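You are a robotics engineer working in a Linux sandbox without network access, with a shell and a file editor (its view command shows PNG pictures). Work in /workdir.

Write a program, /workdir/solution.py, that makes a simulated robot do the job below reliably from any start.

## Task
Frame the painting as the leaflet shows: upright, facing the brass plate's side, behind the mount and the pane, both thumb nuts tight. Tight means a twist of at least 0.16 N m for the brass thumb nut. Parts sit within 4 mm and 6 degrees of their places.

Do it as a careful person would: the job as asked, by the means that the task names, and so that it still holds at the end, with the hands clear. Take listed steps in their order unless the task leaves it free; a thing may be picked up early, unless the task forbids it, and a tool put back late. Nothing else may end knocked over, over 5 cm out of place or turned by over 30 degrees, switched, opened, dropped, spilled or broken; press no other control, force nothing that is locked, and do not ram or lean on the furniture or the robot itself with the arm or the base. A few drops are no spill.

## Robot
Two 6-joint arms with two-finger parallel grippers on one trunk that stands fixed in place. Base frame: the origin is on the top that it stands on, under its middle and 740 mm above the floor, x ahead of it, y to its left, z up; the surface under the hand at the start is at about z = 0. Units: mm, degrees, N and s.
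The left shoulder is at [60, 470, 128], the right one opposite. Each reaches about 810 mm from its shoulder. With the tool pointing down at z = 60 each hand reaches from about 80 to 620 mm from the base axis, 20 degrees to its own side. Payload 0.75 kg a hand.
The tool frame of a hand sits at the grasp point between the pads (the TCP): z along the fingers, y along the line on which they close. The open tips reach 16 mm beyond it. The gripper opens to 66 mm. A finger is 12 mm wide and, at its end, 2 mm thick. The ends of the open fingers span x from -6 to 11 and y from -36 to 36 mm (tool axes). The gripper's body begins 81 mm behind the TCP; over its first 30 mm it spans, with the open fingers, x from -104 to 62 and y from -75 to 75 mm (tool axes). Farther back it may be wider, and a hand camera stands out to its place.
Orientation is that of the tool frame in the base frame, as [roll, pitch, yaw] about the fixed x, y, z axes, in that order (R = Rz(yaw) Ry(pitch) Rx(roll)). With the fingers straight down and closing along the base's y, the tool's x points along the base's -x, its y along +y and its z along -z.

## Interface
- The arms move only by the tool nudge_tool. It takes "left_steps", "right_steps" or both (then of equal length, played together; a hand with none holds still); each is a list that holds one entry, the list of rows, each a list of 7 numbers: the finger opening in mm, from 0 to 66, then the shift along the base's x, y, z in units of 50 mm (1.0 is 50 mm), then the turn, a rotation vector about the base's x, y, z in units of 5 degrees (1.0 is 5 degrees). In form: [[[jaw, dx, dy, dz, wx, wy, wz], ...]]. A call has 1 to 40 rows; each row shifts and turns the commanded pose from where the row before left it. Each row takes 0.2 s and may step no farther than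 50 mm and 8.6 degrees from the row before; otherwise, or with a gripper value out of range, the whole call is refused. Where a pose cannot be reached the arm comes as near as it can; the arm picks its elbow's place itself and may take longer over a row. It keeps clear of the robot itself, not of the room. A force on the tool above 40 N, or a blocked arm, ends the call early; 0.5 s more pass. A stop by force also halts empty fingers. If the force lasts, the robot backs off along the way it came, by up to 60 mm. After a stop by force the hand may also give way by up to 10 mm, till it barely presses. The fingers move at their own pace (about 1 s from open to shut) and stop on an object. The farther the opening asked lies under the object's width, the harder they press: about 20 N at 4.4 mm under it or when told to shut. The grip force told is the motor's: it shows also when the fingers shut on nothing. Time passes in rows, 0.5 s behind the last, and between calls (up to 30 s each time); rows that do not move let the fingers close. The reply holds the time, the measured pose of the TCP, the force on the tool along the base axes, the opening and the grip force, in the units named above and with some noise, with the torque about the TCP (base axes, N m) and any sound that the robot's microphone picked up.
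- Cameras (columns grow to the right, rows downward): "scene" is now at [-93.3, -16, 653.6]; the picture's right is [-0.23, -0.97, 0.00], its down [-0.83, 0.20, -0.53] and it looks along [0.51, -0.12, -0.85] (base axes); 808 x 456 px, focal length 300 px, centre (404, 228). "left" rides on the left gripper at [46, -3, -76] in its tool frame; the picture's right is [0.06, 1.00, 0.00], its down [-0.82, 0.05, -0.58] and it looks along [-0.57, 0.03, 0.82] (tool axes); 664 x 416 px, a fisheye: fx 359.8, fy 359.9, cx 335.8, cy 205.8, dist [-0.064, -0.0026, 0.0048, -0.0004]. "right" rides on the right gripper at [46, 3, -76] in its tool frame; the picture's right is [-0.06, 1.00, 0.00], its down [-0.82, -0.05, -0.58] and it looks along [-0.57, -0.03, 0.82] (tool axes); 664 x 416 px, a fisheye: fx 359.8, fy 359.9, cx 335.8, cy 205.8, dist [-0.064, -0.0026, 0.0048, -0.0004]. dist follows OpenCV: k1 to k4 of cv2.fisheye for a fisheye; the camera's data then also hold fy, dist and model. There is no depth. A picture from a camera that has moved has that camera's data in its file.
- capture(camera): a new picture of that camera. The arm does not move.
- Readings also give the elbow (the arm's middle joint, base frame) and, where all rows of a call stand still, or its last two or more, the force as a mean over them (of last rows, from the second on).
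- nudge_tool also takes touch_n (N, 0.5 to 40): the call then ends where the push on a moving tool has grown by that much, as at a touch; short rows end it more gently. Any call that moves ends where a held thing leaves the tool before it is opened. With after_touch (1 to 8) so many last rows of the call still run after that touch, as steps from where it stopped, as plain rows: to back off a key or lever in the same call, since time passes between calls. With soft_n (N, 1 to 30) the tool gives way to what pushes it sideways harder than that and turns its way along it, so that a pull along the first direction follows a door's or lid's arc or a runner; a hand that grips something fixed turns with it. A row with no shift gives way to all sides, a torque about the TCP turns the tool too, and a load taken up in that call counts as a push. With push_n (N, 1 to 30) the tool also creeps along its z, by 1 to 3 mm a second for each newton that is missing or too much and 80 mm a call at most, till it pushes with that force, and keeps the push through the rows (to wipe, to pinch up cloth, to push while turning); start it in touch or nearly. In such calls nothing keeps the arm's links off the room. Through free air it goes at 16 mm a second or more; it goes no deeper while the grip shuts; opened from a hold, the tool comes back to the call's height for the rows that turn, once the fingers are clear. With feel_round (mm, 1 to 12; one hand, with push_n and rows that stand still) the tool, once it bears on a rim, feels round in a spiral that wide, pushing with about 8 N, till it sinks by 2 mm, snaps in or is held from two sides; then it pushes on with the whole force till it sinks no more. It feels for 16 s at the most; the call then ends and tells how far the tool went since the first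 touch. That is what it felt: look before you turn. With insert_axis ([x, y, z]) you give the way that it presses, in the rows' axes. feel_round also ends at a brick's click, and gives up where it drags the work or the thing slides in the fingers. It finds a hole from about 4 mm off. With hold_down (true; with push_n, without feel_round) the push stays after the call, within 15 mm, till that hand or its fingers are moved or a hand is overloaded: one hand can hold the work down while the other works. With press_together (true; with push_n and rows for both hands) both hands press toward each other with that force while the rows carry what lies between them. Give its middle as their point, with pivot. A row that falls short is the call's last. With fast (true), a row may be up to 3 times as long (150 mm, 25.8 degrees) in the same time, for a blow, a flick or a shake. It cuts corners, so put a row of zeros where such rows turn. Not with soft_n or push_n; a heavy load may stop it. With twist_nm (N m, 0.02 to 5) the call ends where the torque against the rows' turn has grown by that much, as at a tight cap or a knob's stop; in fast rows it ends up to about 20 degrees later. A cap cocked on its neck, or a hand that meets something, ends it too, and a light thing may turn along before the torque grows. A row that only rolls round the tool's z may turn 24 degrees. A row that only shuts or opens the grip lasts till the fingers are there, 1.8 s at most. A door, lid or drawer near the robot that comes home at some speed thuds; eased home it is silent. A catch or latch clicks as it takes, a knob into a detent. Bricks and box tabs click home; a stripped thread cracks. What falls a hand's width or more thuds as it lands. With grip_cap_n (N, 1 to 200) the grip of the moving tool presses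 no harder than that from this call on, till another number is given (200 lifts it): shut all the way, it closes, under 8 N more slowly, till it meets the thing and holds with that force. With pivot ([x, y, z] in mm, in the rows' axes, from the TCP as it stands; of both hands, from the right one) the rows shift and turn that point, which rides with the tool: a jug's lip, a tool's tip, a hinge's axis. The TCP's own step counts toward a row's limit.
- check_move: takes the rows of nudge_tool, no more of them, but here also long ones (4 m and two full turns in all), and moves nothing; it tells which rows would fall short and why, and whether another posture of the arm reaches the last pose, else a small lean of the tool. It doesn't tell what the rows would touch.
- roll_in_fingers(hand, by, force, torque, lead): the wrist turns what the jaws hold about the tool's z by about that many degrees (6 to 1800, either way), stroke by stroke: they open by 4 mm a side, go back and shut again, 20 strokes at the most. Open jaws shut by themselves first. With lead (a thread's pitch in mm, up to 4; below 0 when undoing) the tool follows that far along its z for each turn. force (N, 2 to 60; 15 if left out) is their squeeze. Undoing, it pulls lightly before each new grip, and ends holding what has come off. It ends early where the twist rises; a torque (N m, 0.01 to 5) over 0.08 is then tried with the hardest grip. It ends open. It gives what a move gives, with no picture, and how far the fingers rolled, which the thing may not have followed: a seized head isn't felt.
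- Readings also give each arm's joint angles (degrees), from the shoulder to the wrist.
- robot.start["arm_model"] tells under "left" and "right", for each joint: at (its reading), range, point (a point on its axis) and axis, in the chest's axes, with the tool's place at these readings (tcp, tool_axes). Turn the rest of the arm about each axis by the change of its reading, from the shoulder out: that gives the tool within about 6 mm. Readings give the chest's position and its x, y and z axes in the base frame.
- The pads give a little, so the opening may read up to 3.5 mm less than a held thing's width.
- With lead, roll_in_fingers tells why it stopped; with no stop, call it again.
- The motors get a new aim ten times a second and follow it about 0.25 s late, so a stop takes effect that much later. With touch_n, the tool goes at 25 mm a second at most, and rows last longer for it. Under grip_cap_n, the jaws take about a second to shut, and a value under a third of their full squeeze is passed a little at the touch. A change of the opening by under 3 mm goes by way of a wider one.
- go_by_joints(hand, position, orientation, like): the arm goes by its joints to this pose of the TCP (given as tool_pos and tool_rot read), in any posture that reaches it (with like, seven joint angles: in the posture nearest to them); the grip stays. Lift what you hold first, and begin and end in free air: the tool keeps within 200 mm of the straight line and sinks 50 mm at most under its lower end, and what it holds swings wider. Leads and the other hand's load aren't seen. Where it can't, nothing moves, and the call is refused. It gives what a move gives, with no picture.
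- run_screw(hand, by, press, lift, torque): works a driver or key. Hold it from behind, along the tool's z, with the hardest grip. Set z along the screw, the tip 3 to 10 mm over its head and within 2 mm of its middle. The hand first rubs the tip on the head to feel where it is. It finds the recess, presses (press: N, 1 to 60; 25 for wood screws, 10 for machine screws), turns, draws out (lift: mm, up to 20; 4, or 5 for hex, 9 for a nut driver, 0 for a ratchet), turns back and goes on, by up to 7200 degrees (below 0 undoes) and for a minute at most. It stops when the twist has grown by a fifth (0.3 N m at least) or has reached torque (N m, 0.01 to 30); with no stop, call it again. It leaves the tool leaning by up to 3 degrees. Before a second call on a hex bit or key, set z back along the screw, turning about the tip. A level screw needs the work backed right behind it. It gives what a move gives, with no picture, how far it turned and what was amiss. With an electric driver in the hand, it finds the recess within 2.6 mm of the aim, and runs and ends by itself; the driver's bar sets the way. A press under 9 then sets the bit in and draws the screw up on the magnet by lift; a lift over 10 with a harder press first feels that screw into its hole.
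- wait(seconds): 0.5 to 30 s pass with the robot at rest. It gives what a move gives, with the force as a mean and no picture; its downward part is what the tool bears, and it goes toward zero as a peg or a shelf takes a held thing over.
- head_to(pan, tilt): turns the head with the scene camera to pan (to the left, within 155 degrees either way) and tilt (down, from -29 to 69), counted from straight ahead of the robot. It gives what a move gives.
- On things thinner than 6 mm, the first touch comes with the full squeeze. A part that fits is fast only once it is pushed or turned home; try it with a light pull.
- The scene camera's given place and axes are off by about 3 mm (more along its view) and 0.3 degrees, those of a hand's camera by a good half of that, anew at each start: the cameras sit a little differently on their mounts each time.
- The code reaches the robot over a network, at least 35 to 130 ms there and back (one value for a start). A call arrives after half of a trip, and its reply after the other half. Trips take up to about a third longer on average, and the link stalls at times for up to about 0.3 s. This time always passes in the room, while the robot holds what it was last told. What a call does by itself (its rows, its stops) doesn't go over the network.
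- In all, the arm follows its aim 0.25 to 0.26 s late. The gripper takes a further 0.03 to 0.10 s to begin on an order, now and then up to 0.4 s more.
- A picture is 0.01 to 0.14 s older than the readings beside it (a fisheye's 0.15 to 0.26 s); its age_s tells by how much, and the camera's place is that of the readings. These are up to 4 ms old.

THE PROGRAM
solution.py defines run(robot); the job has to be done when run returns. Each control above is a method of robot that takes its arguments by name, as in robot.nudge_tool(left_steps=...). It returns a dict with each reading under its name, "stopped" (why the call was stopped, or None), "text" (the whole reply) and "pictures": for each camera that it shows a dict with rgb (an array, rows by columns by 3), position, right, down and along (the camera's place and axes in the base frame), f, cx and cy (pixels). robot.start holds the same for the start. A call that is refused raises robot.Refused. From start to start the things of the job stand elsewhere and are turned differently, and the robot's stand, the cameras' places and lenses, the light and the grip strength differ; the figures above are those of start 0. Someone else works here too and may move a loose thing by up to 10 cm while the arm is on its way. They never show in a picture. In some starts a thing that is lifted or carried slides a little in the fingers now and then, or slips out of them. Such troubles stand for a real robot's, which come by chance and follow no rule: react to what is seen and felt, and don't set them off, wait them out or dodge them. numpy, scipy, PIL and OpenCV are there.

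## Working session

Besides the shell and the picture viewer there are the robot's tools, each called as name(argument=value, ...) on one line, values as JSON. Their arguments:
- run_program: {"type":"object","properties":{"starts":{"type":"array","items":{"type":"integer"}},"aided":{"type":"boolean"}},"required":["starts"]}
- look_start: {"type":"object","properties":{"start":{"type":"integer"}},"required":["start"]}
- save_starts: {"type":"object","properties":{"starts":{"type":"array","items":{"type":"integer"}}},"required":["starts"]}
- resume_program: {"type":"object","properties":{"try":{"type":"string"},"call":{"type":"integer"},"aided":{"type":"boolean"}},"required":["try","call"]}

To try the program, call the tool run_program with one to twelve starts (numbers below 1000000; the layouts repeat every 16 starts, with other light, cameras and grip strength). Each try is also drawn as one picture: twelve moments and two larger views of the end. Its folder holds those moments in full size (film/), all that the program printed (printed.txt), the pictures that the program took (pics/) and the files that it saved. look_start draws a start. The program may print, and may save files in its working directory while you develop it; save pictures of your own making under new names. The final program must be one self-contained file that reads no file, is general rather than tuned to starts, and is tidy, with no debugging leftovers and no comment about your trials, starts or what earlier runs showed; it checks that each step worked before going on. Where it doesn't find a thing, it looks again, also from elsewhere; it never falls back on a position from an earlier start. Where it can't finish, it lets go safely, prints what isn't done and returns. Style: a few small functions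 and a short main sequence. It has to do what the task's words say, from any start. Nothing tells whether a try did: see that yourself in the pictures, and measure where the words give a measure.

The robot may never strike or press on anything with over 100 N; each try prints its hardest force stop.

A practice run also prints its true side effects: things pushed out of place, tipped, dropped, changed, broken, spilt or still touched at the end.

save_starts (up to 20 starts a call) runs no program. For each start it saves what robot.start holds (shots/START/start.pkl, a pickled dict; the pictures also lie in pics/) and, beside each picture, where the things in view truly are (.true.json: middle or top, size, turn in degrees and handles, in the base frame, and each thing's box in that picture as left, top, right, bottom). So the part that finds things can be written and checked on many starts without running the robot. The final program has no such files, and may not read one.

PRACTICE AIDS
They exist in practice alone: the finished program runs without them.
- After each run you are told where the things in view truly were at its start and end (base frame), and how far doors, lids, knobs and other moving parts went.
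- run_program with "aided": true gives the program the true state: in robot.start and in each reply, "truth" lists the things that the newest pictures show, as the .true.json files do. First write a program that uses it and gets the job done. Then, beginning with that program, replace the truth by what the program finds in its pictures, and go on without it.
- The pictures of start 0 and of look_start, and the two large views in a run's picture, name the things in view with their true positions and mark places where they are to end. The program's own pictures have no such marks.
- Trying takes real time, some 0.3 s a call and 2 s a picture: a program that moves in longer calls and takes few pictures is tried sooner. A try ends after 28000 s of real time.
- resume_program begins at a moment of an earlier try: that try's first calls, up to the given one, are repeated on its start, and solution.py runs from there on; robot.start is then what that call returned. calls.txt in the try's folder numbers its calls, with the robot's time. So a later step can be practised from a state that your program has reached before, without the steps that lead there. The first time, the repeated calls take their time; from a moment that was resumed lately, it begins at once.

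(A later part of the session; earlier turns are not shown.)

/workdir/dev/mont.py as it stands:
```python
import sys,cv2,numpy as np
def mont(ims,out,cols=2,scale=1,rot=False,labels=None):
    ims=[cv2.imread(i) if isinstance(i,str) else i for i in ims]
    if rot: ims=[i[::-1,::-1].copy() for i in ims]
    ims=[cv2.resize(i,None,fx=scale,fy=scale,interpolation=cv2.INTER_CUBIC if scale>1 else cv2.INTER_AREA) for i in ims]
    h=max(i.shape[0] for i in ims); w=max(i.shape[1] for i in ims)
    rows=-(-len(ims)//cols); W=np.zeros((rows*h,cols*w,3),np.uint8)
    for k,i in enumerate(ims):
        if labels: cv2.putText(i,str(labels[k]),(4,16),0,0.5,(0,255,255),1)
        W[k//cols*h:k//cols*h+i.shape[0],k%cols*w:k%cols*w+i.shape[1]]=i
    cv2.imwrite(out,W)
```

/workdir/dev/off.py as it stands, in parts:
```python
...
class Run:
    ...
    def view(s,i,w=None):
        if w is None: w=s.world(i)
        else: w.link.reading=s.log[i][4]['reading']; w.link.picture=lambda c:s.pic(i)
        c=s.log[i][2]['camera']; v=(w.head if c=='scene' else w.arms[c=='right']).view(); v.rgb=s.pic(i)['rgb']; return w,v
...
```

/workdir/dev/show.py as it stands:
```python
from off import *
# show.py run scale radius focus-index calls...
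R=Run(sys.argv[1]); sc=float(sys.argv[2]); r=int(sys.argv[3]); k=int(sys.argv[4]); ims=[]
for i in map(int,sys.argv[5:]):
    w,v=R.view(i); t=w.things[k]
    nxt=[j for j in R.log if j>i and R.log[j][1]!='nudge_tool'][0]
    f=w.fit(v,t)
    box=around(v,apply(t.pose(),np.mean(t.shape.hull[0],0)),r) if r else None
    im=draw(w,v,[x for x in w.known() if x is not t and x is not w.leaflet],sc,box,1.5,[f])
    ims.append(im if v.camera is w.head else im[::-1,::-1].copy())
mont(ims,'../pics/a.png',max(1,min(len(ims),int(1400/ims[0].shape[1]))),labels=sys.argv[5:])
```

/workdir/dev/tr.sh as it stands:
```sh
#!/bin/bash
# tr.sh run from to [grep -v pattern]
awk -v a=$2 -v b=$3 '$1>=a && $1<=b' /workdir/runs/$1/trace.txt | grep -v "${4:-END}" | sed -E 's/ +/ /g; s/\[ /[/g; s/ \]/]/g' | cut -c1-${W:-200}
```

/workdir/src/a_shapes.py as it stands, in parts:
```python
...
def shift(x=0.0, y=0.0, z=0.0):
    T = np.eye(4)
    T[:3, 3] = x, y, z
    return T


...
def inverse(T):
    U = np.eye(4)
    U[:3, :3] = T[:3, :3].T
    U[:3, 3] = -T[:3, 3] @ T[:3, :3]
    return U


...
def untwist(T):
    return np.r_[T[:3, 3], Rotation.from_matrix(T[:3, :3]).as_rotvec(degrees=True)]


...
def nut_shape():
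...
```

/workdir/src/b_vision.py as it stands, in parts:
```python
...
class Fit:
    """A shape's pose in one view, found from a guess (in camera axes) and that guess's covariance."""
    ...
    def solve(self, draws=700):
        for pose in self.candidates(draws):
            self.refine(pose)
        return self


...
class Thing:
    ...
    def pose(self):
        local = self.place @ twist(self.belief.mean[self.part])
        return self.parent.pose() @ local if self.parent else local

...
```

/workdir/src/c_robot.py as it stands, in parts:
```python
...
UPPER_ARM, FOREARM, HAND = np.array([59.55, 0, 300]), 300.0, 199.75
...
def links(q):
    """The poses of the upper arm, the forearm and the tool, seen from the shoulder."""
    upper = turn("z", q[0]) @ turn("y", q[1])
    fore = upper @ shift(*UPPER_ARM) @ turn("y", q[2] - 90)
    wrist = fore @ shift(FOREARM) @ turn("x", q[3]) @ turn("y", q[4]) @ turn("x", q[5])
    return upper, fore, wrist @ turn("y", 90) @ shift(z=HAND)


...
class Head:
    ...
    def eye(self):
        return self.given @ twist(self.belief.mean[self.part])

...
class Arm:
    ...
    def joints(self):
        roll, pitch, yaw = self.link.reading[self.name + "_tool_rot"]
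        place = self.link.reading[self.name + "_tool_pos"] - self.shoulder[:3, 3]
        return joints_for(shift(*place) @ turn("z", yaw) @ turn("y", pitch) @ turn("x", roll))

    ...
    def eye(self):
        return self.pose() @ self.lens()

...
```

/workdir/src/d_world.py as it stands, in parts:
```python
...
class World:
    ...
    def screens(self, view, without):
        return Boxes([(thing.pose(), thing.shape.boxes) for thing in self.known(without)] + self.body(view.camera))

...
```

```bash
cd /workdir/dev && python3 - <<'EOF'
from off import *
R=Run('010_start3')
for i in (393,402):
    r=R.log[i][3]; print({k:v for k,v in r.items() if k not in('text','truth','pictures') and not k.startswith(('left','right','chest','head'))}); print(r['text'][-1300:] if i==393 else [l for l in r['text'].split('\n') if 'reach' in l])
EOF
python3 show.py 010_start3 3 55 9 367 369 374 378 379 391 392 394 395
```

```text
{'stopped': 'the force on the tool changed by as much as was asked; the commanded pose is now the measured one', 't': 715.8, 'fingers rolled': 307.0, 'strokes': 4}
t: 715.8
left_tool_pos: [161.0, 52.6, 225.1]
left_tool_rot: [-175.6, 42.1, 135.0]
left_force: [1.5, 3.5, -1.7]
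left_ft_torque: [-0.16, -0.01, -0.16]
left_gripper_width: 66.0
left_gripper_force: 0.1
left_joint angles: [86.8, -7.7, 0.0, 109.3, -32.2, 46.6, 55.8]
left_elbow: [61.0, 451.0, 433.1]
right_tool_pos: [278.9, -88.2, 233.2]
right_tool_rot: [-174.7, 2.7, 91.6]
right_force: [-4.2, -8.2, -7.7]
right_ft_torque: [0.27, -0.11, 0.0]
right_gripper_width: 66.0
right_gripper_force: 0.0
right_joint angles: [58.8, 20.5, 0.0, 61.1, 3.1, 103.4, 147.9]
right_elbow: [143.0, -332.1, 388.0]
chest position: [-0.0, 0.2, 127.9]
chest axes: [[1.0, 0.0, 0.0], [0.0, 1.0, 0.0], [0.0, 0.0, 1.0]]
head pan, tilt: [0.0, 55.0]
stopped: the force on the tool changed by as much as was asked; the commanded pose is now the measured one
fingers rolled: 307.0
strokes: 4
{'stopped': "stopped in row 24 (right hand): the arm was blocked (arm near the robot's body); the commanded pose is now the measured one", 't': 742.9, 'stops so far': 1, 'stopped in row 24 (right hand)': "the arm was blocked (arm near the robot's body); the commanded pose is now the measured one"}
["right hand out of reach, approached as far as the arm can: row 24 (row 24: the arm would meet the robot's body; short by 5.0 mm and 3.0 degrees)"]
```

View /workdir/pics/a.png

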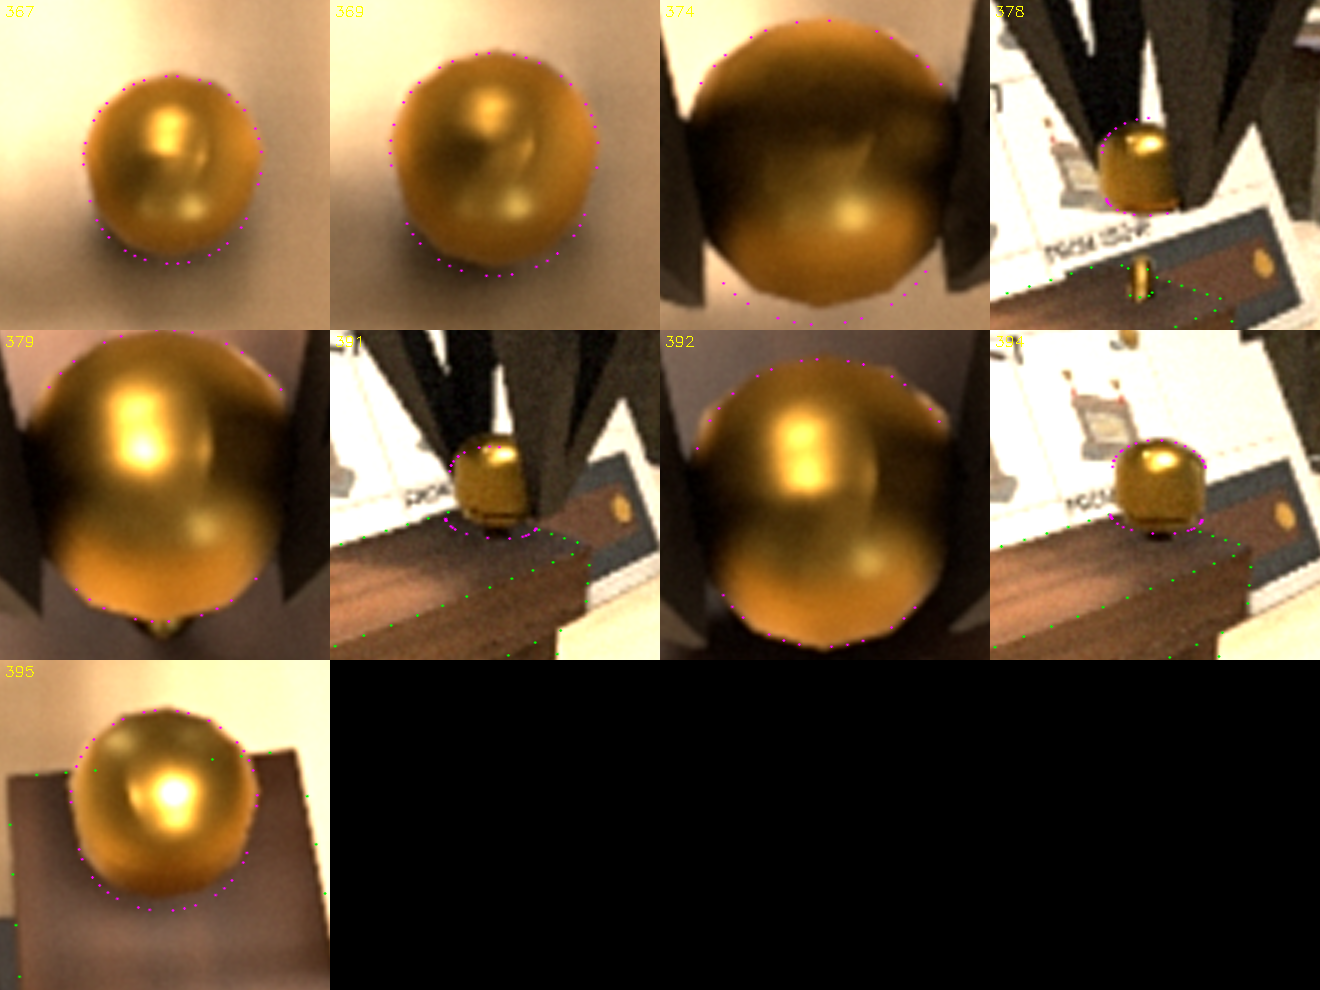

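```bash
cd /workdir && W=190 dev/tr.sh 010_start8 215 290 'fit\*\? \(plinth\|top rail\|side\|painting\|mount\)\|END\|capture\|line_up' | sed -E 's/ F \[.*//; s/ t [0-9.]+//' | head -100
```

```text
215 fit pane 5 q 0.68 n 42 sh 0.48 d [0.2 0. -0. -0. -0. 0.7]
215 fit block 2 q 0.58 n 29 sh 0.48 d [-0.3 -0.1 -0.1 -0. 0. -0.]
215 fit* block 2 q 0.61 n 29 sh 0.48 d [-0.4 -0.1 -0.1 0. 0. -0.2]
215 = 1 block2[261.7 253.8 -0.2 | 0.0 0.0 -35.5] mid [261.7 253.7 14.8] TRUE [260.0, 250.0, 15.0] -126.00 0
215 < inspect None pane5[261.2 253.5 14.1 | 0.1 0.0 -35.5]
216 move l 8 [260.2 251.1 117.4 | 179.5 10.0 54.6] lag [0.06 -0.37 0.27 0.41 -0.27 -0.01] w 23.50
217 move l 3 [260.4 252.0 114.8 | 179.9 9.6 54.4] lag [-0.02 -0.28 0.32 0.07 -0.41 -0.24] w 23.50
218 move l 3 [260.3 252.1 114.6 | -180.0 9.6 54.4] lag [-0.01 -0.22 0.31 0.07 -0.35 -0.22] w 1.90
219 move l 8 [259.6 253.3 147.7 | -179.7 9.3 54.6] lag [-0.13 1.5 0.98 0.17 -0.42 -0.15] w 1.90
221 fit pane 5 q 0.71 n 38 sh 0.43 d [0.2 0.1 -0.1 0. -0.1 0.1]
221 fit pane 5 q 0.80 n 54 sh 0.61 d [0.2 -0.6 0.1 -0.3 0.1 0.]
221 fit* pane 5 q 0.81 n 55 sh 0.62 d [-0. -2.1 1.4 -0.9 0.1 0.]
221 = 1 pane5[260.4 255.0 47.2 | 0.1 0.2 -35.3] mid [260.5 254.8 98.2] TRUE [260.0, 252.0, 98.0] -126.00 0 inhand [17.8 0.2 98.8 | -170.6 0.1 89.9]
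221 < pick None pane5[260.4 255.0 47.2 | 0.1 0.2 -35.3]
221 > insert pane5[260.4 255.0 47.2 | 0.1 0.2 -35.3] grip[-0.0 -1.9 101.5 | 180.0 10.0 90.0] 0
222 move l 22 [272.0 -0.0 262.7 | -180.0 9.3 89.9] lag [0.09 2.52 0.04 0.03 0.2 -0.29] w 1.90
223 move r 30 [128.2 -100.2 238.9 | 179.4 45.1 -145.6] lag [-0.06 0.17 -0.61 0.36 0.45 -0.39] w 65.90
226 fit pane 5 q 0.54 n 80 sh 0.91 d [0.2 1.6 -1.4 0.6 0. -0.1]
226 fit* pane 5 q 0.57 n 82 sh 0.93 d [0.3 1.2 6. 0.1 0. -0.1]
226 fit pane 5 q 0.62 n 37 sh 0.42 d [-0.2 -0. 0. -0. 0.1 0.]
226 fit pane 5 q 0.58 n 74 sh 0.84 d [0.2 -0.3 0.3 0.1 -0. -0.]
226 fit* pane 5 q 0.77 n 74 sh 0.84 d [-0.3 -1.4 2.4 -0.5 0.2 0.1]
226 = 2 pane5[271.2 1.7 164.1 | 0.0 0.1 -0.1] mid [271.2 1.7 215.1] TRUE [270.0, 0.0, 213.0] -90.00 0 inhand [17.6 -0.1 97.3 | -170.6 -0.1 89.9]
227 move l 5 [273.5 1.4 245.7 | 179.1 9.8 89.9] lag [-0.17 2.87 -0.33 0.41 0.33 -0.27] w 1.90
228 move l 3 [270.8 3.1 247.5 | 179.6 9.8 89.8] lag [-0.18 2.65 0.05 0.44 -0.07 -0.23] w 1.90
229 move l 3 [271.5 1.9 248.0 | 179.4 10.2 89.8] lag [-0.17 2.63 0.05 0.45 0.16 -0.22] w 1.90
231 fit pane 5 q 0.47 n 81 sh 0.92 d [-0.3 0.7 -1.2 0.3 0.1 -0.1]
231 fit* pane 5 q 0.56 n 81 sh 0.92 d [0.1 1.3 -4.5 0.7 -0. -0.1]
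231 fit pane 5 q 0.60 n 36 sh 0.41 d [0. 0. 0. -0. -0. -0.]
231 = 1 pane5[272.4 3.2 144.7 | -0.1 -0.5 -0.1] mid [272. 3.3 195.7] TRUE [271.0, 1.0, 198.0] -90.00 1 inhand [19.7 -0.0 101.5 | -169.9 -0.0 90.0]
232 move l 3 [271.0 1.7 248.8 | 179.6 10.4 90.2] lag [-0.15 2.97 0.06 0.38 0.34 -0.06] w 1.90
233 move l 3 [270.6 2.1 253.0 | 179.2 11.1 90.2] lag [-0.19 2.59 0.48 0.46 0.02 -0.55] w 1.90
235 fit pane 5 q 0.53 n 82 sh 0.93 d [0. -0.5 -1. -0.1 0.1 -0.1]
235 fit* pane 5 q 0.55 n 82 sh 0.93 d [0.2 -0.4 -1.4 -0.1 -0. -0.1]
235 fit pane 5 q 0.56 n 35 sh 0.40 d [0.1 0. 0. -0. -0. 0.]
235 = 1 pane5[272.0 1.3 148.9 | -1.1 -0.7 0.2] mid [271.3 2.3 199.9] TRUE [270.0, 0.0, 203.0] -90.00 1 inhand [19.5 -0.0 102.0 | -170.0 -0.1 90.0]
236 move l 16 [272.2 -1.3 240.5 | 179.7 10.1 89.9] lag [-0.17 -0.35 0.51 0.39 -0.25 -0.13] w 1.90
238 fit pane 5 q 0.47 n 80 sh 0.91 d [0.2 -0.4 -0.3 -0.2 0. -0.1]
238 fit* pane 5 q 0.55 n 81 sh 0.92 d [-0.1 -1.4 8.4 0.1 -0.1 0.3]
238 fit pane 5 q 0.57 n 41 sh 0.47 d [0. -0. -0.1 -0. -0.1 -0.1]
238 = 1 pane5[272.6 -1.4 145.0 | -0.1 -0.3 -0.0] mid [272.3 -1.3 196.] TRUE [271.0, -3.0, 190.0] -90.00 0 inhand [16.7 0.0 94.1 | -170.0 0.1 89.9]
239 move l 10 [271.3 1.5 253.7 | 179.0 11.4 89.8] lag [-0.14 2.48 0.44 0.43 -0.23 -0.12] w 1.90
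241 fit pane 5 q 0.39 n 82 sh 0.93 d [-0.6 -0.4 -0.7 -0.1 0. 0.1]
241 fit* pane 5 q 0.51 n 82 sh 0.93 d [-0.4 1.8 -13.2 1.3 0. 0.]
241 fit pane 5 q 0.49 n 36 sh 0.41 d [0.1 0. 0. -0. -0.1 -0.2]
241 = 1 pane5[273.0 0.9 144.8 | -0.1 -1.0 -0.0] mid [272.1 1. 195.8] TRUE [271.0, -1.0, 204.0] -90.00 2 inhand [20.9 0.0 106.7 | -168.7 0.1 90.0]
242 move l 3 [270.4 3.1 257.0 | 179.6 12.2 90.0] lag [-0.36 2.46 0.26 0.52 -0.05 -0.46] w 1.90
243 move l 3 [272.6 5.4 256.6 | 179.3 11.7 89.9] lag [-0.2 2.45 0.29 0.05 0.04 -0.32] w 1.90
244 move l 3 [271.9 4.3 257.0 | 179.4 12.1 89.9] lag [-0.22 2.35 0.42 0.39 0.06 -0.36] w 1.90
245 move l 3 [271.9 4.3 257.4 | 179.4 12.2 89.9] lag [-0.2 2.29 0.46 0.52 -0. -0.35] w 1.90
246 move l 3 [272.0 4.1 258.0 | 179.3 12.3 89.9] lag [-0.22 2.26 0.43 0.74 -0.08 -0.37] w 1.90
247 move l 3 [270.6 3.4 258.3 | 179.8 12.6 89.5] lag [-0.13 2.28 0.36 0.24 -0.27 0.05] w 1.90
248 move l 3 [272.1 4.9 258.4 | 179.4 12.2 90.1] lag [-0.16 2.21 0.41 0.16 -0.25 0.01] w 1.90
250 fit pane 5 q 0.35 n 83 sh 0.94 d [-0.6 0.2 -1.1 0.2 0. -0.]
250 fit* pane 5 q 0.51 n 84 sh 0.95 d [0.1 -1.9 -5.5 0.8 -0. -0.1]
250 fit pane 5 q 0.46 n 35 sh 0.40 d [-0. 0.1 -0. 0.1 -0.2 0.2]
250 = 1 pane5[273.2 0.7 144.3 | -0.0 -0.7 0.2] mid [272.5 0.7 195.3] TRUE [271.0, 2.0, 208.0] -90.00 3 inhand [20.0 0.1 112.2 | -167.9 0.2 90.0]
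251 move l 3 [271.4 6.8 260.0 | 179.4 12.0 89.8] lag [-0.15 2.65 0.42 0.27 -0.09 -0.13] w 1.90
252 move l 3 [271.2 6.4 265.1 | 179.0 12.9 89.8] lag [-0.18 2.43 0.46 0.4 -0.17 -0.21] w 1.90
253 move l 5 [270.9 6.7 263.4 | 179.2 12.6 89.8] lag [-0.17 0.13 0.52 0.44 -0.32 -0.19] w 1.90
255 fit pane 5 q 0.34 n 84 sh 0.95 d [-0.5 0.4 -1.1 0.3 0.1 -0.]
255 fit* pane 5 q 0.50 n 85 sh 0.97 d [-0.1 3.1 -4.8 0.3 -0. -0.]
255 fit pane 5 q 0.49 n 35 sh 0.40 d [0.1 0. -0.1 0. -0.1 0.1]
255 = 1 pane5[272.5 4.7 144.8 | -0.2 -1.0 -0.0] mid [271.6 4.8 195.8] TRUE [270.0, 3.0, 214.0] -90.00 3 inhand [24.1 0.2 116.2 | -167.6 0.3 90.0]
256 move l 5 [271.1 4.9 264.0 | 179.1 13.1 89.8] lag [-0.19 2.67 0.44 0.58 0.15 -0.22] w 1.90
257 move l 3 [271.0 5.2 268.5 | 178.8 13.8 89.7] lag [-0.16 2.5 0.51 0.67 -0.16 -0.15] w 1.90
258 move l 3 [270.7 5.7 270.0 | 178.8 13.9 89.7] lag [-0.15 2.36 0.45 0.77 -0.39 -0.16] w 1.90
259 move l 5 [269.3 5.5 265.4 | 179.4 13.4 89.8] lag [-0.19 0.1 0.91 0.58 -0.62 -0.24] w 1.90
260 move l 3 [272.8 3.2 263.2 | 178.7 13.4 89.6] lag [-0.18 0.67 0.44 0.2 -0.12 -0.05] w 1.90
261 move l 4 [271.5 5.8 264.4 | 179.0 13.0 90.1] lag [-0.18 2.48 0.6 0.57 -0.25 -0.07] w 1.90
263 fit pane 5 q 0.49 n 87 sh 0.99 d [-0.6 0.2 -1.3 0.4 0.1 -0.1]
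263 fit* pane 5 q 0.50 n 87 sh 0.99 d [-0.1 0.6 -1.5 0.6 -0. 0.]
263 fit pane 5 q 0.47 n 36 sh 0.41 d [0.1 0. -0. 0. -0.1 0.]
263 = 1 pane5[273.3 3.2 144.5 | -0.1 -1.2 0.3] mid [272.2 3.4 195.5] TRUE [271.0, 2.0, 215.0] -90.00 4 inhand [24.8 0.2 117.0 | -167.1 0.3 90.0]
264 move l 3 [270.8 5.7 266.6 | 179.0 13.4 89.8] lag [-0.16 2.66 0.6 0.64 0.18 -0.19] w 1.90
265 move l 3 [269.8 4.2 268.5 | 179.1 14.1 89.7] lag [-0.18 2.48 0.6 0.4 -0.16 -0.15] w 1.90
266 move l 3 [271.3 6.5 268.4 | 178.6 13.5 89.7] lag [-0.19 2.4 0.68 0.31 -0.2 -0.11] w 1.90
267 move l 3 [271.1 6.7 268.8 | 178.7 13.5 89.6] lag [-0.15 2.42 0.57 0.63 -0.06 0.] w 1.90
268 move l 3 [269.6 5.7 269.9 | 179.1 13.9 90.2] lag [-0.2 2.32 0.55 0.62 0.13 -0.31] w 1.90
269 move l 5 [271.4 4.7 267.9 | 178.6 13.9 89.6] lag [-0.19 0.16 0.73 0.07 -0.35 -0.15] w 1.90
271 fit pane 5 q 0.33 n 87 sh 0.99 d [-0.2 0.1 -0.7 0.3 0. -0.1]
271 fit* pane 5 q 0.47 n 88 sh 1.00 d [0. -0.5 -4.4 0.9 -0. -0.]
271 fit pane 5 q 0.45 n 35 sh 0.40 d [-0. 0. -0. 0. -0. 0.]
271 = 1 pane5[274.3 0.0 144.0 | -0.2 -1.6 -0.0] mid [272.9 0.2 195.] TRUE [271.0, 0.0, 218.0] -90.00 5 inhand [25.2 0.2 121.3 | -166.3 0.3 90.0]
272 move l 6 [273.8 2.2 255.8 | 178.9 12.7 89.8] lag [-0.2 0.12 0.93 0.38 -0.58 -0.17] w 1.90
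274 fit pane 5 q 0.28 n 82 sh 0.93 d [-0.1 -0.2 0.1 -0.1 -0. 0.]
274 fit* pane 5 q 0.47 n 84 sh 0.95 d [0.1 -0.3 11.1 -1. -0.1 0.2]
274 fit pane 5 q 0.45 n 34 sh 0.39 d [-0.2 -0.1 0.1 -0. 0. -0.]
274 = 1 pane5[275.7 -0.5 143.2 | -0.1 -1.3 0.1] mid [274.5 -0.5 194.1] TRUE [273.0, -2.0, 206.0] -90.00 3 inhand [22.3 0.1 110.7 | -167.4 0.3 89.9]
275 move l 9 [272.2 5.9 268.5 | 178.4 13.6 89.6] lag [-0.16 2.68 0.48 0.38 0.04 -0.11] w 1.90
277 fit pane 5 q 0.39 n 84 sh 0.95 d [0.1 -0.6 0. -0.3 -0.1 0.]
277 fit* pane 5 q 0.45 n 82 sh 0.93 d [0.5 1.3 8.6 0.7 -0.1 -0.1]
277 fit pane 5 q 0.48 n 40 sh 0.45 d [-0.4 -0.1 0.2 -0.1 0.4 -0.]
277 = 1 pane5[275.1 2.9 164.4 | -0.3 -1.7 0.0] mid [273.6 3.1 215.4] TRUE [273.0, 1.0, 219.0] -90.00 4 inhand [21.6 0.0 102.0 | -166.7 0.1 90.0]
278 move l 5 [270.5 5.6 254.5 | 179.6 14.2 89.9] lag [-0.35 2.53 -0.06 0.52 0.25 -0.46] w 1.90
279 move l 3 [273.5 5.6 253.7 | 178.9 14.2 89.7] lag [-0.27 2.57 0.04 0.21 -0.16 -0.3] w 1.90
280 move l 3 [272.1 7.2 253.3 | 179.4 13.8 90.1] lag [-0.26 2.5 0.15 0.53 -0.04 -0.05] w 1.90
281 move l 3 [271.8 5.9 253.9 | 179.5 14.2 90.1] lag [-0.25 2.51 0.09 0.6 0.14 -0.48] w 1.90
282 move l 3 [271.0 6.4 254.2 | 179.6 14.3 89.7] lag [-0.22 2.31 0.36 0.45 -0.33 -0.33] w 1.90
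283 move l 3 [272.7 6.8 254.1 | 179.2 14.2 89.9] lag [-0.2 2.31 0.37 0.21 0.12 0.14] w 1.90
```

```bash
cd /workdir/dev && python3 show.py 010_start8 2.2 150 5 224 254
```

```text
(no output)
```

View /workdir/pics/a.png

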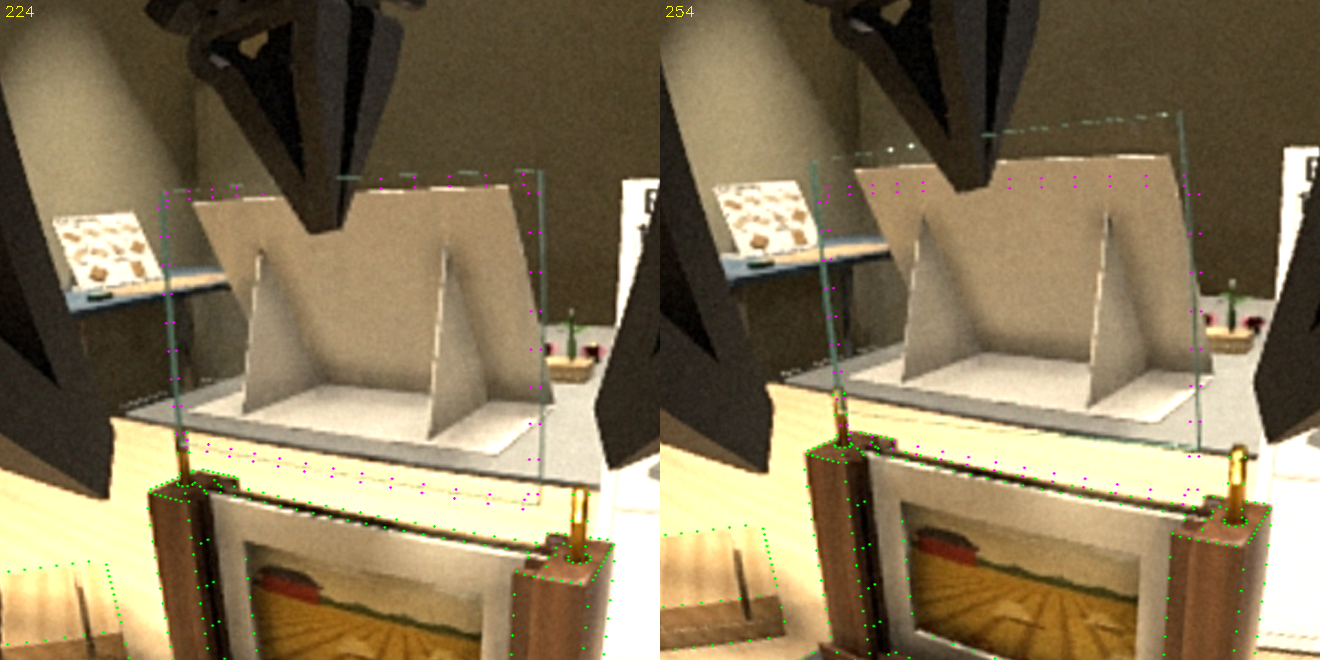

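```bash
cd /workdir/dev && cat > lag2.py <<'EOF'
from off import *
D=[]
for d in sorted(glob.glob('/workdir/runs/'+sys.argv[1])):
    R=Run(d.split('/')[-1]); prev=[None,None]
    for i,e in R.log.items():
        if e[1]!='nudge_tool': continue
        a=int('right_steps' in e[2]); cmd,q=e[4][a]
        if prev[a] is not None and not e[3]['stopped'] and i<385: D.append((R.startno,a,i,q,q-prev[a][1],q-cmd,cmd-prev[a][0]))
        prev=[x for x in e[4]]
def dz(q,j):
    e=np.eye(6)[j]*.01; A,B=links(q),links(q+e); return np.r_[(B[2]-A[2])[2,[0,2]],(B[2]@shift(z=-HAND)-A[2]@shift(z=-HAND))[2,3]/300,(B[1]-A[1])[2,3]/300]/np.radians(.01)
for j in range(6):
    S=[x for x in D if 0.15<abs(x[4][j])<6 and x[4][j]*x[6][j]>0 and abs(x[4]).max()<8]
    G=np.array([dz(x[3],j) for x in S]); s=np.sign([x[4][j] for x in S]); y=np.array([x[5][j] for x in S])
    X=np.c_[np.ones(len(s))*(j in(0,)),s,G]
    if j in(1,2): X=np.c_[X,s*G[:,2]]
    w=np.ones(len(y))
    for _ in range(5):
        c=np.linalg.lstsq(np.vstack([X*w[:,None],.05*np.eye(X.shape[1])]),np.r_[y*w,np.zeros(X.shape[1])],rcond=None)[0]; r=y-X@c; w=1/np.hypot(1,r/.2)
    print(j,len(S),'c',c,'mad %.2f'%(1.48*np.median(abs(r))),'plain %.2f'%(1.48*np.median(abs(y-np.where(s>0,np.median(y[s>0]),np.median(y[s<0]))))))
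    out=[]
    for k in sorted({x[:2] for x in S}):
        m=np.array([x[:2]==k for x in S]); 
        if (m&(s>0)).sum()>2 and (m&(s<0)).sum()>2: out.append('%d%s %.2f/%.2f'%(k[0],'lr'[k[1]],np.median(r[m&(s>0)]),np.median(r[m&(s<0)])))
    print('    ',' '.join(out))
EOF
python3 lag2.py '010*'
```

```text
0 102 c [-0.06 -0.1   0.    0.    0.    0.  ] mad 0.14 plain 0.14
     0l -0.05/0.00 0r 0.10/0.11 3l -0.01/0.10 6l 0.03/-0.10 8l -0.07/0.01 8r 0.13/-0.05
1 260 c [ 0.   -0.28  0.03  0.26 -0.77 -0.32  0.56] mad 0.23 plain 0.30
     0l 0.00/0.06 0r -0.19/-0.06 3l -0.00/-0.20 3r 0.07/0.04 6l 0.21/0.07 6r -0.16/0.20 8l -0.13/-0.09 8r -0.05/0.07
2 129 c [ 0.   -0.4  -0.08 -0.01 -0.5   0.    0.06] mad 0.17 plain 0.19
     0l -0.12/-0.04 0r 0.06/0.18 3l -0.03/0.04 3r 0.05/0.01 6l -0.06/-0.10 8l 0.08/0.08 8r -0.14/-0.15
3 307 c [ 0.   -0.07  0.02 -0.61  0.    0.  ] mad 0.17 plain 0.18
     0l -0.07/-0.04 0r -0.03/-0.02 3l -0.01/-0.03 3r 0.03/0.07 6l 0.02/-0.01 6r -0.27/-0.19 8l 0.15/0.26 8r 0.06/-0.06
4 257 c [ 0.   -0.13 -0.02 -0.18  0.    0.  ] mad 0.23 plain 0.23
     0l 0.11/0.02 0r -0.16/-0.09 3l 0.05/-0.03 3r -0.09/-0.03 6l -0.04/0.09 8l -0.00/-0.11 8r -0.00/0.01
5 291 c [ 0.   -0.11  0.16  0.    0.    0.  ] mad 0.19 plain 0.19
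     0l -0.03/-0.11 0r -0.11/0.13 3l 0.04/-0.04 3r -0.09/-0.02 6l -0.14/-0.06 6r 0.21/0.03 8l -0.16/-0.15 8r 0.13/-0.02
```

```bash
cd /workdir/dev && cat >> lag2.py <<'EOF'
for j in (0,3,4,5):
    seq={}
    for x in D:
        if abs(x[4][j])>0.1: seq.setdefault(x[:2],[]).append((x[2],x[5][j]+0.1*np.sign(x[4][j]),abs(x[4]).max()))
    print(j,['%d: %.2f'%(k,1.48*np.median([abs(a[1]-b[1]) for s in seq.values() for a,b in zip(s,s[k:]) if a[2]<8 and b[2]<8])/2**.5) for k in (1,2,3,5,10,20,40)])
for x in D:
    if x[0]==8 and x[1]==0 and 240<x[2]<272: print(x[2],'dcmd',x[6][[0,3,4,5]],'dq',x[4][[0,3,4,5]],'lag',x[5][[0,3,4,5]])
EOF
python3 lag2.py '010*' | tail -n +13
```

```text
0 ['1: 0.12', '2: 0.11', '3: 0.15', '5: 0.11', '10: 0.13', '20: 0.13', '40: 0.22']
3 ['1: 0.16', '2: 0.15', '3: 0.15', '5: 0.16', '10: 0.17', '20: 0.16', '40: 0.14']
4 ['1: 0.23', '2: 0.27', '3: 0.27', '5: 0.25', '10: 0.30', '20: 0.26', '40: 0.28']
5 ['1: 0.17', '2: 0.16', '3: 0.16', '5: 0.19', '10: 0.19', '20: 0.17', '40: 0.19']
242 dcmd [ 0.56 -1.01 -0.57  0.39] dq [ 0.34 -0.92 -0.39  0.05] lag [-0.36  0.52 -0.05 -0.46]
243 dcmd [0.   0.91 0.23 0.16] dq [0.16 0.44 0.32 0.3 ] lag [-0.2   0.05  0.04 -0.32]
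244 dcmd [ 0.   -0.6  -0.37  0.  ] dq [-0.02 -0.26 -0.34 -0.04] lag [-0.22  0.39  0.06 -0.36]
245 dcmd [ 0.   -0.18  0.    0.  ] dq [ 0.02 -0.05 -0.06  0.01] lag [-0.2   0.52 -0.   -0.35]
246 dcmd [ 0.   -0.16  0.    0.  ] dq [-0.02  0.05 -0.07 -0.02] lag [-0.22  0.74 -0.08 -0.37]
247 dcmd [ 0.   -0.18  0.24  0.  ] dq [ 0.09 -0.68  0.05  0.42] lag [-0.13  0.24 -0.27  0.05]
248 dcmd [ 0.    0.73  0.13 -0.53] dq [-0.03  0.66  0.14 -0.57] lag [-0.16  0.16 -0.25  0.01]
251 dcmd [ 0.   -0.09  0.26  0.42] dq [0.01 0.02 0.43 0.29] lag [-0.15  0.27 -0.09 -0.13]
252 dcmd [ 0.   -0.16 -0.4   0.  ] dq [-0.03 -0.03 -0.48 -0.08] lag [-0.18  0.4  -0.17 -0.21]
253 dcmd [ 0.   -0.08  0.32  0.  ] dq [ 0.   -0.05  0.17  0.02] lag [-0.17  0.44 -0.32 -0.19]
256 dcmd [ 0.   -0.27 -0.91  0.  ] dq [-0.02 -0.12 -0.44 -0.04] lag [-0.19  0.58  0.15 -0.22]
257 dcmd [ 0.   -0.16  0.    0.  ] dq [ 0.03 -0.07 -0.31  0.08] lag [-0.16  0.67 -0.16 -0.15]
258 dcmd [ 0.   -0.14  0.34  0.  ] dq [ 0.01 -0.05  0.11 -0.01] lag [-0.15  0.77 -0.39 -0.16]
259 dcmd [ 0.   -0.1   0.25  0.  ] dq [-0.04 -0.29  0.02 -0.08] lag [-0.19  0.58 -0.62 -0.24]
260 dcmd [ 0.    0.96 -0.88  0.07] dq [ 0.01  0.59 -0.38  0.26] lag [-0.18  0.2  -0.12 -0.05]
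261 dcmd [ 0.   -0.36  0.7  -0.48] dq [-0.01  0.01  0.56 -0.5 ] lag [-0.18  0.57 -0.25 -0.07]
264 dcmd [ 0.   -0.31 -0.54  0.38] dq [ 0.02 -0.24 -0.1   0.27] lag [-0.16  0.64  0.18 -0.19]
265 dcmd [ 0.   -0.18 -0.06  0.  ] dq [-0.01 -0.42 -0.41  0.03] lag [-0.18  0.4  -0.16 -0.15]
266 dcmd [0.   0.81 0.37 0.  ] dq [-0.01  0.72  0.33  0.04] lag [-0.19  0.31 -0.2  -0.11]
267 dcmd [ 0.   -0.44  0.    0.  ] dq [ 0.04 -0.12  0.15  0.11] lag [-0.15  0.63 -0.06  0.  ]
268 dcmd [ 0.   -0.38 -0.33 -0.36] dq [-0.05 -0.39 -0.14 -0.67] lag [-0.2   0.62  0.13 -0.31]
269 dcmd [0.   0.86 0.   0.48] dq [ 0.01  0.32 -0.48  0.65] lag [-0.19  0.07 -0.35 -0.15]
```

```bash
cd /workdir
cd dev && cat > nutfit.py <<'EOF'
from off import *
from scipy.optimize import minimize
R=Run('010_start3'); V=[]
for i in (367,369,374,378,379,388,389,391,392,394,395):
    w,v=R.view(i); t=w.things[9]; V.append((i,w,v,t))
def mk(p):
    r0,h0,r1,h1,top,e=p
    s=nut_shape()
    profile=[(r0,0),(r1,h0)]+[(r1*cos(a)**e,h1+(top-h1)*sin(a)) for a in np.linspace(0,np.pi/2-1e-6,10)]
    s.dome=np.array([(r*cos(a),r*sin(a),z) for r,z in profile for a in np.arange(48)*np.pi/24]); s.boxes=[((-5,-5,3),(5,5,17))]; return s
def score(p,show=False):
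    s=mk(p); Q=[]
    for i,w,v,t in V:
        g=inverse(v.camera.eye())@t.pose()
        f=Fit(v,s,g,np.diag(np.square([3,3,3,1.5,1.5,.1])),w.screens(v,[t])).solve(300); Q.append(f.quality)
        if show: print(i,'%.2f'%f.quality,f.count,untwist(inverse(g)@f.pose).round(1))
    return -np.mean(Q)
p=np.array([8.7,3,11.8,13,21,1.]); best=score(p); print(best)
for it in range(2):
  for k,st in enumerate([.6,.6,.2,1,.4,.15]):
    for sg in (1,-1):
        while True:
            c=p.copy(); c[k]+=sg*st; sc=score(c)
            if sc<best-1e-3: p,best=c,sc
            else: break
  print(p,best)
score(p,True)
EOF
time python3 nutfit.py
```

```text
-0.6580227224378902
[ 8.1  3.6 12.  13.  21.   1. ] -0.6846245930046112
[ 8.1  3.6 12.  13.  21.   1. ] -0.6846245930046112
367 0.79 36 [ 0.   1.5 -2.1  0.2  0.1 -0. ]
369 0.80 36 [-1.2  1.  -1.3 -0.2  0.1 -0. ]
374 0.73 25 [-1.2  1.  -1.1  0.6 -0.3  0. ]
378 0.61 21 [ 0.1 -0.1 -1.6 -0.4  0.1  0. ]
379 0.63 23 [-2.4  1.5 -0.7 -0.5  0.3  0. ]
388 0.50 20 [ 0.8 -1.7  5.4  0.2 -0.3  0. ]
389 0.68 24 [ 1.4 -0.9  3.2  0.2 -0.1 -0. ]
391 0.68 20 [ 2.2 -1.4  5.4 -0.3  0.  -0. ]
392 0.67 24 [ 1.6 -0.9  3.4 -0.8  0.5 -0. ]
394 0.78 36 [ 4.9 -1.   2.5 -0.1  0.4  0. ]
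395 0.67 36 [ 2.5 -1.9  0.8  0.4 -0.5  0. ]
real	0m13.432s
user	0m12.622s
sys	0m0.563s
```

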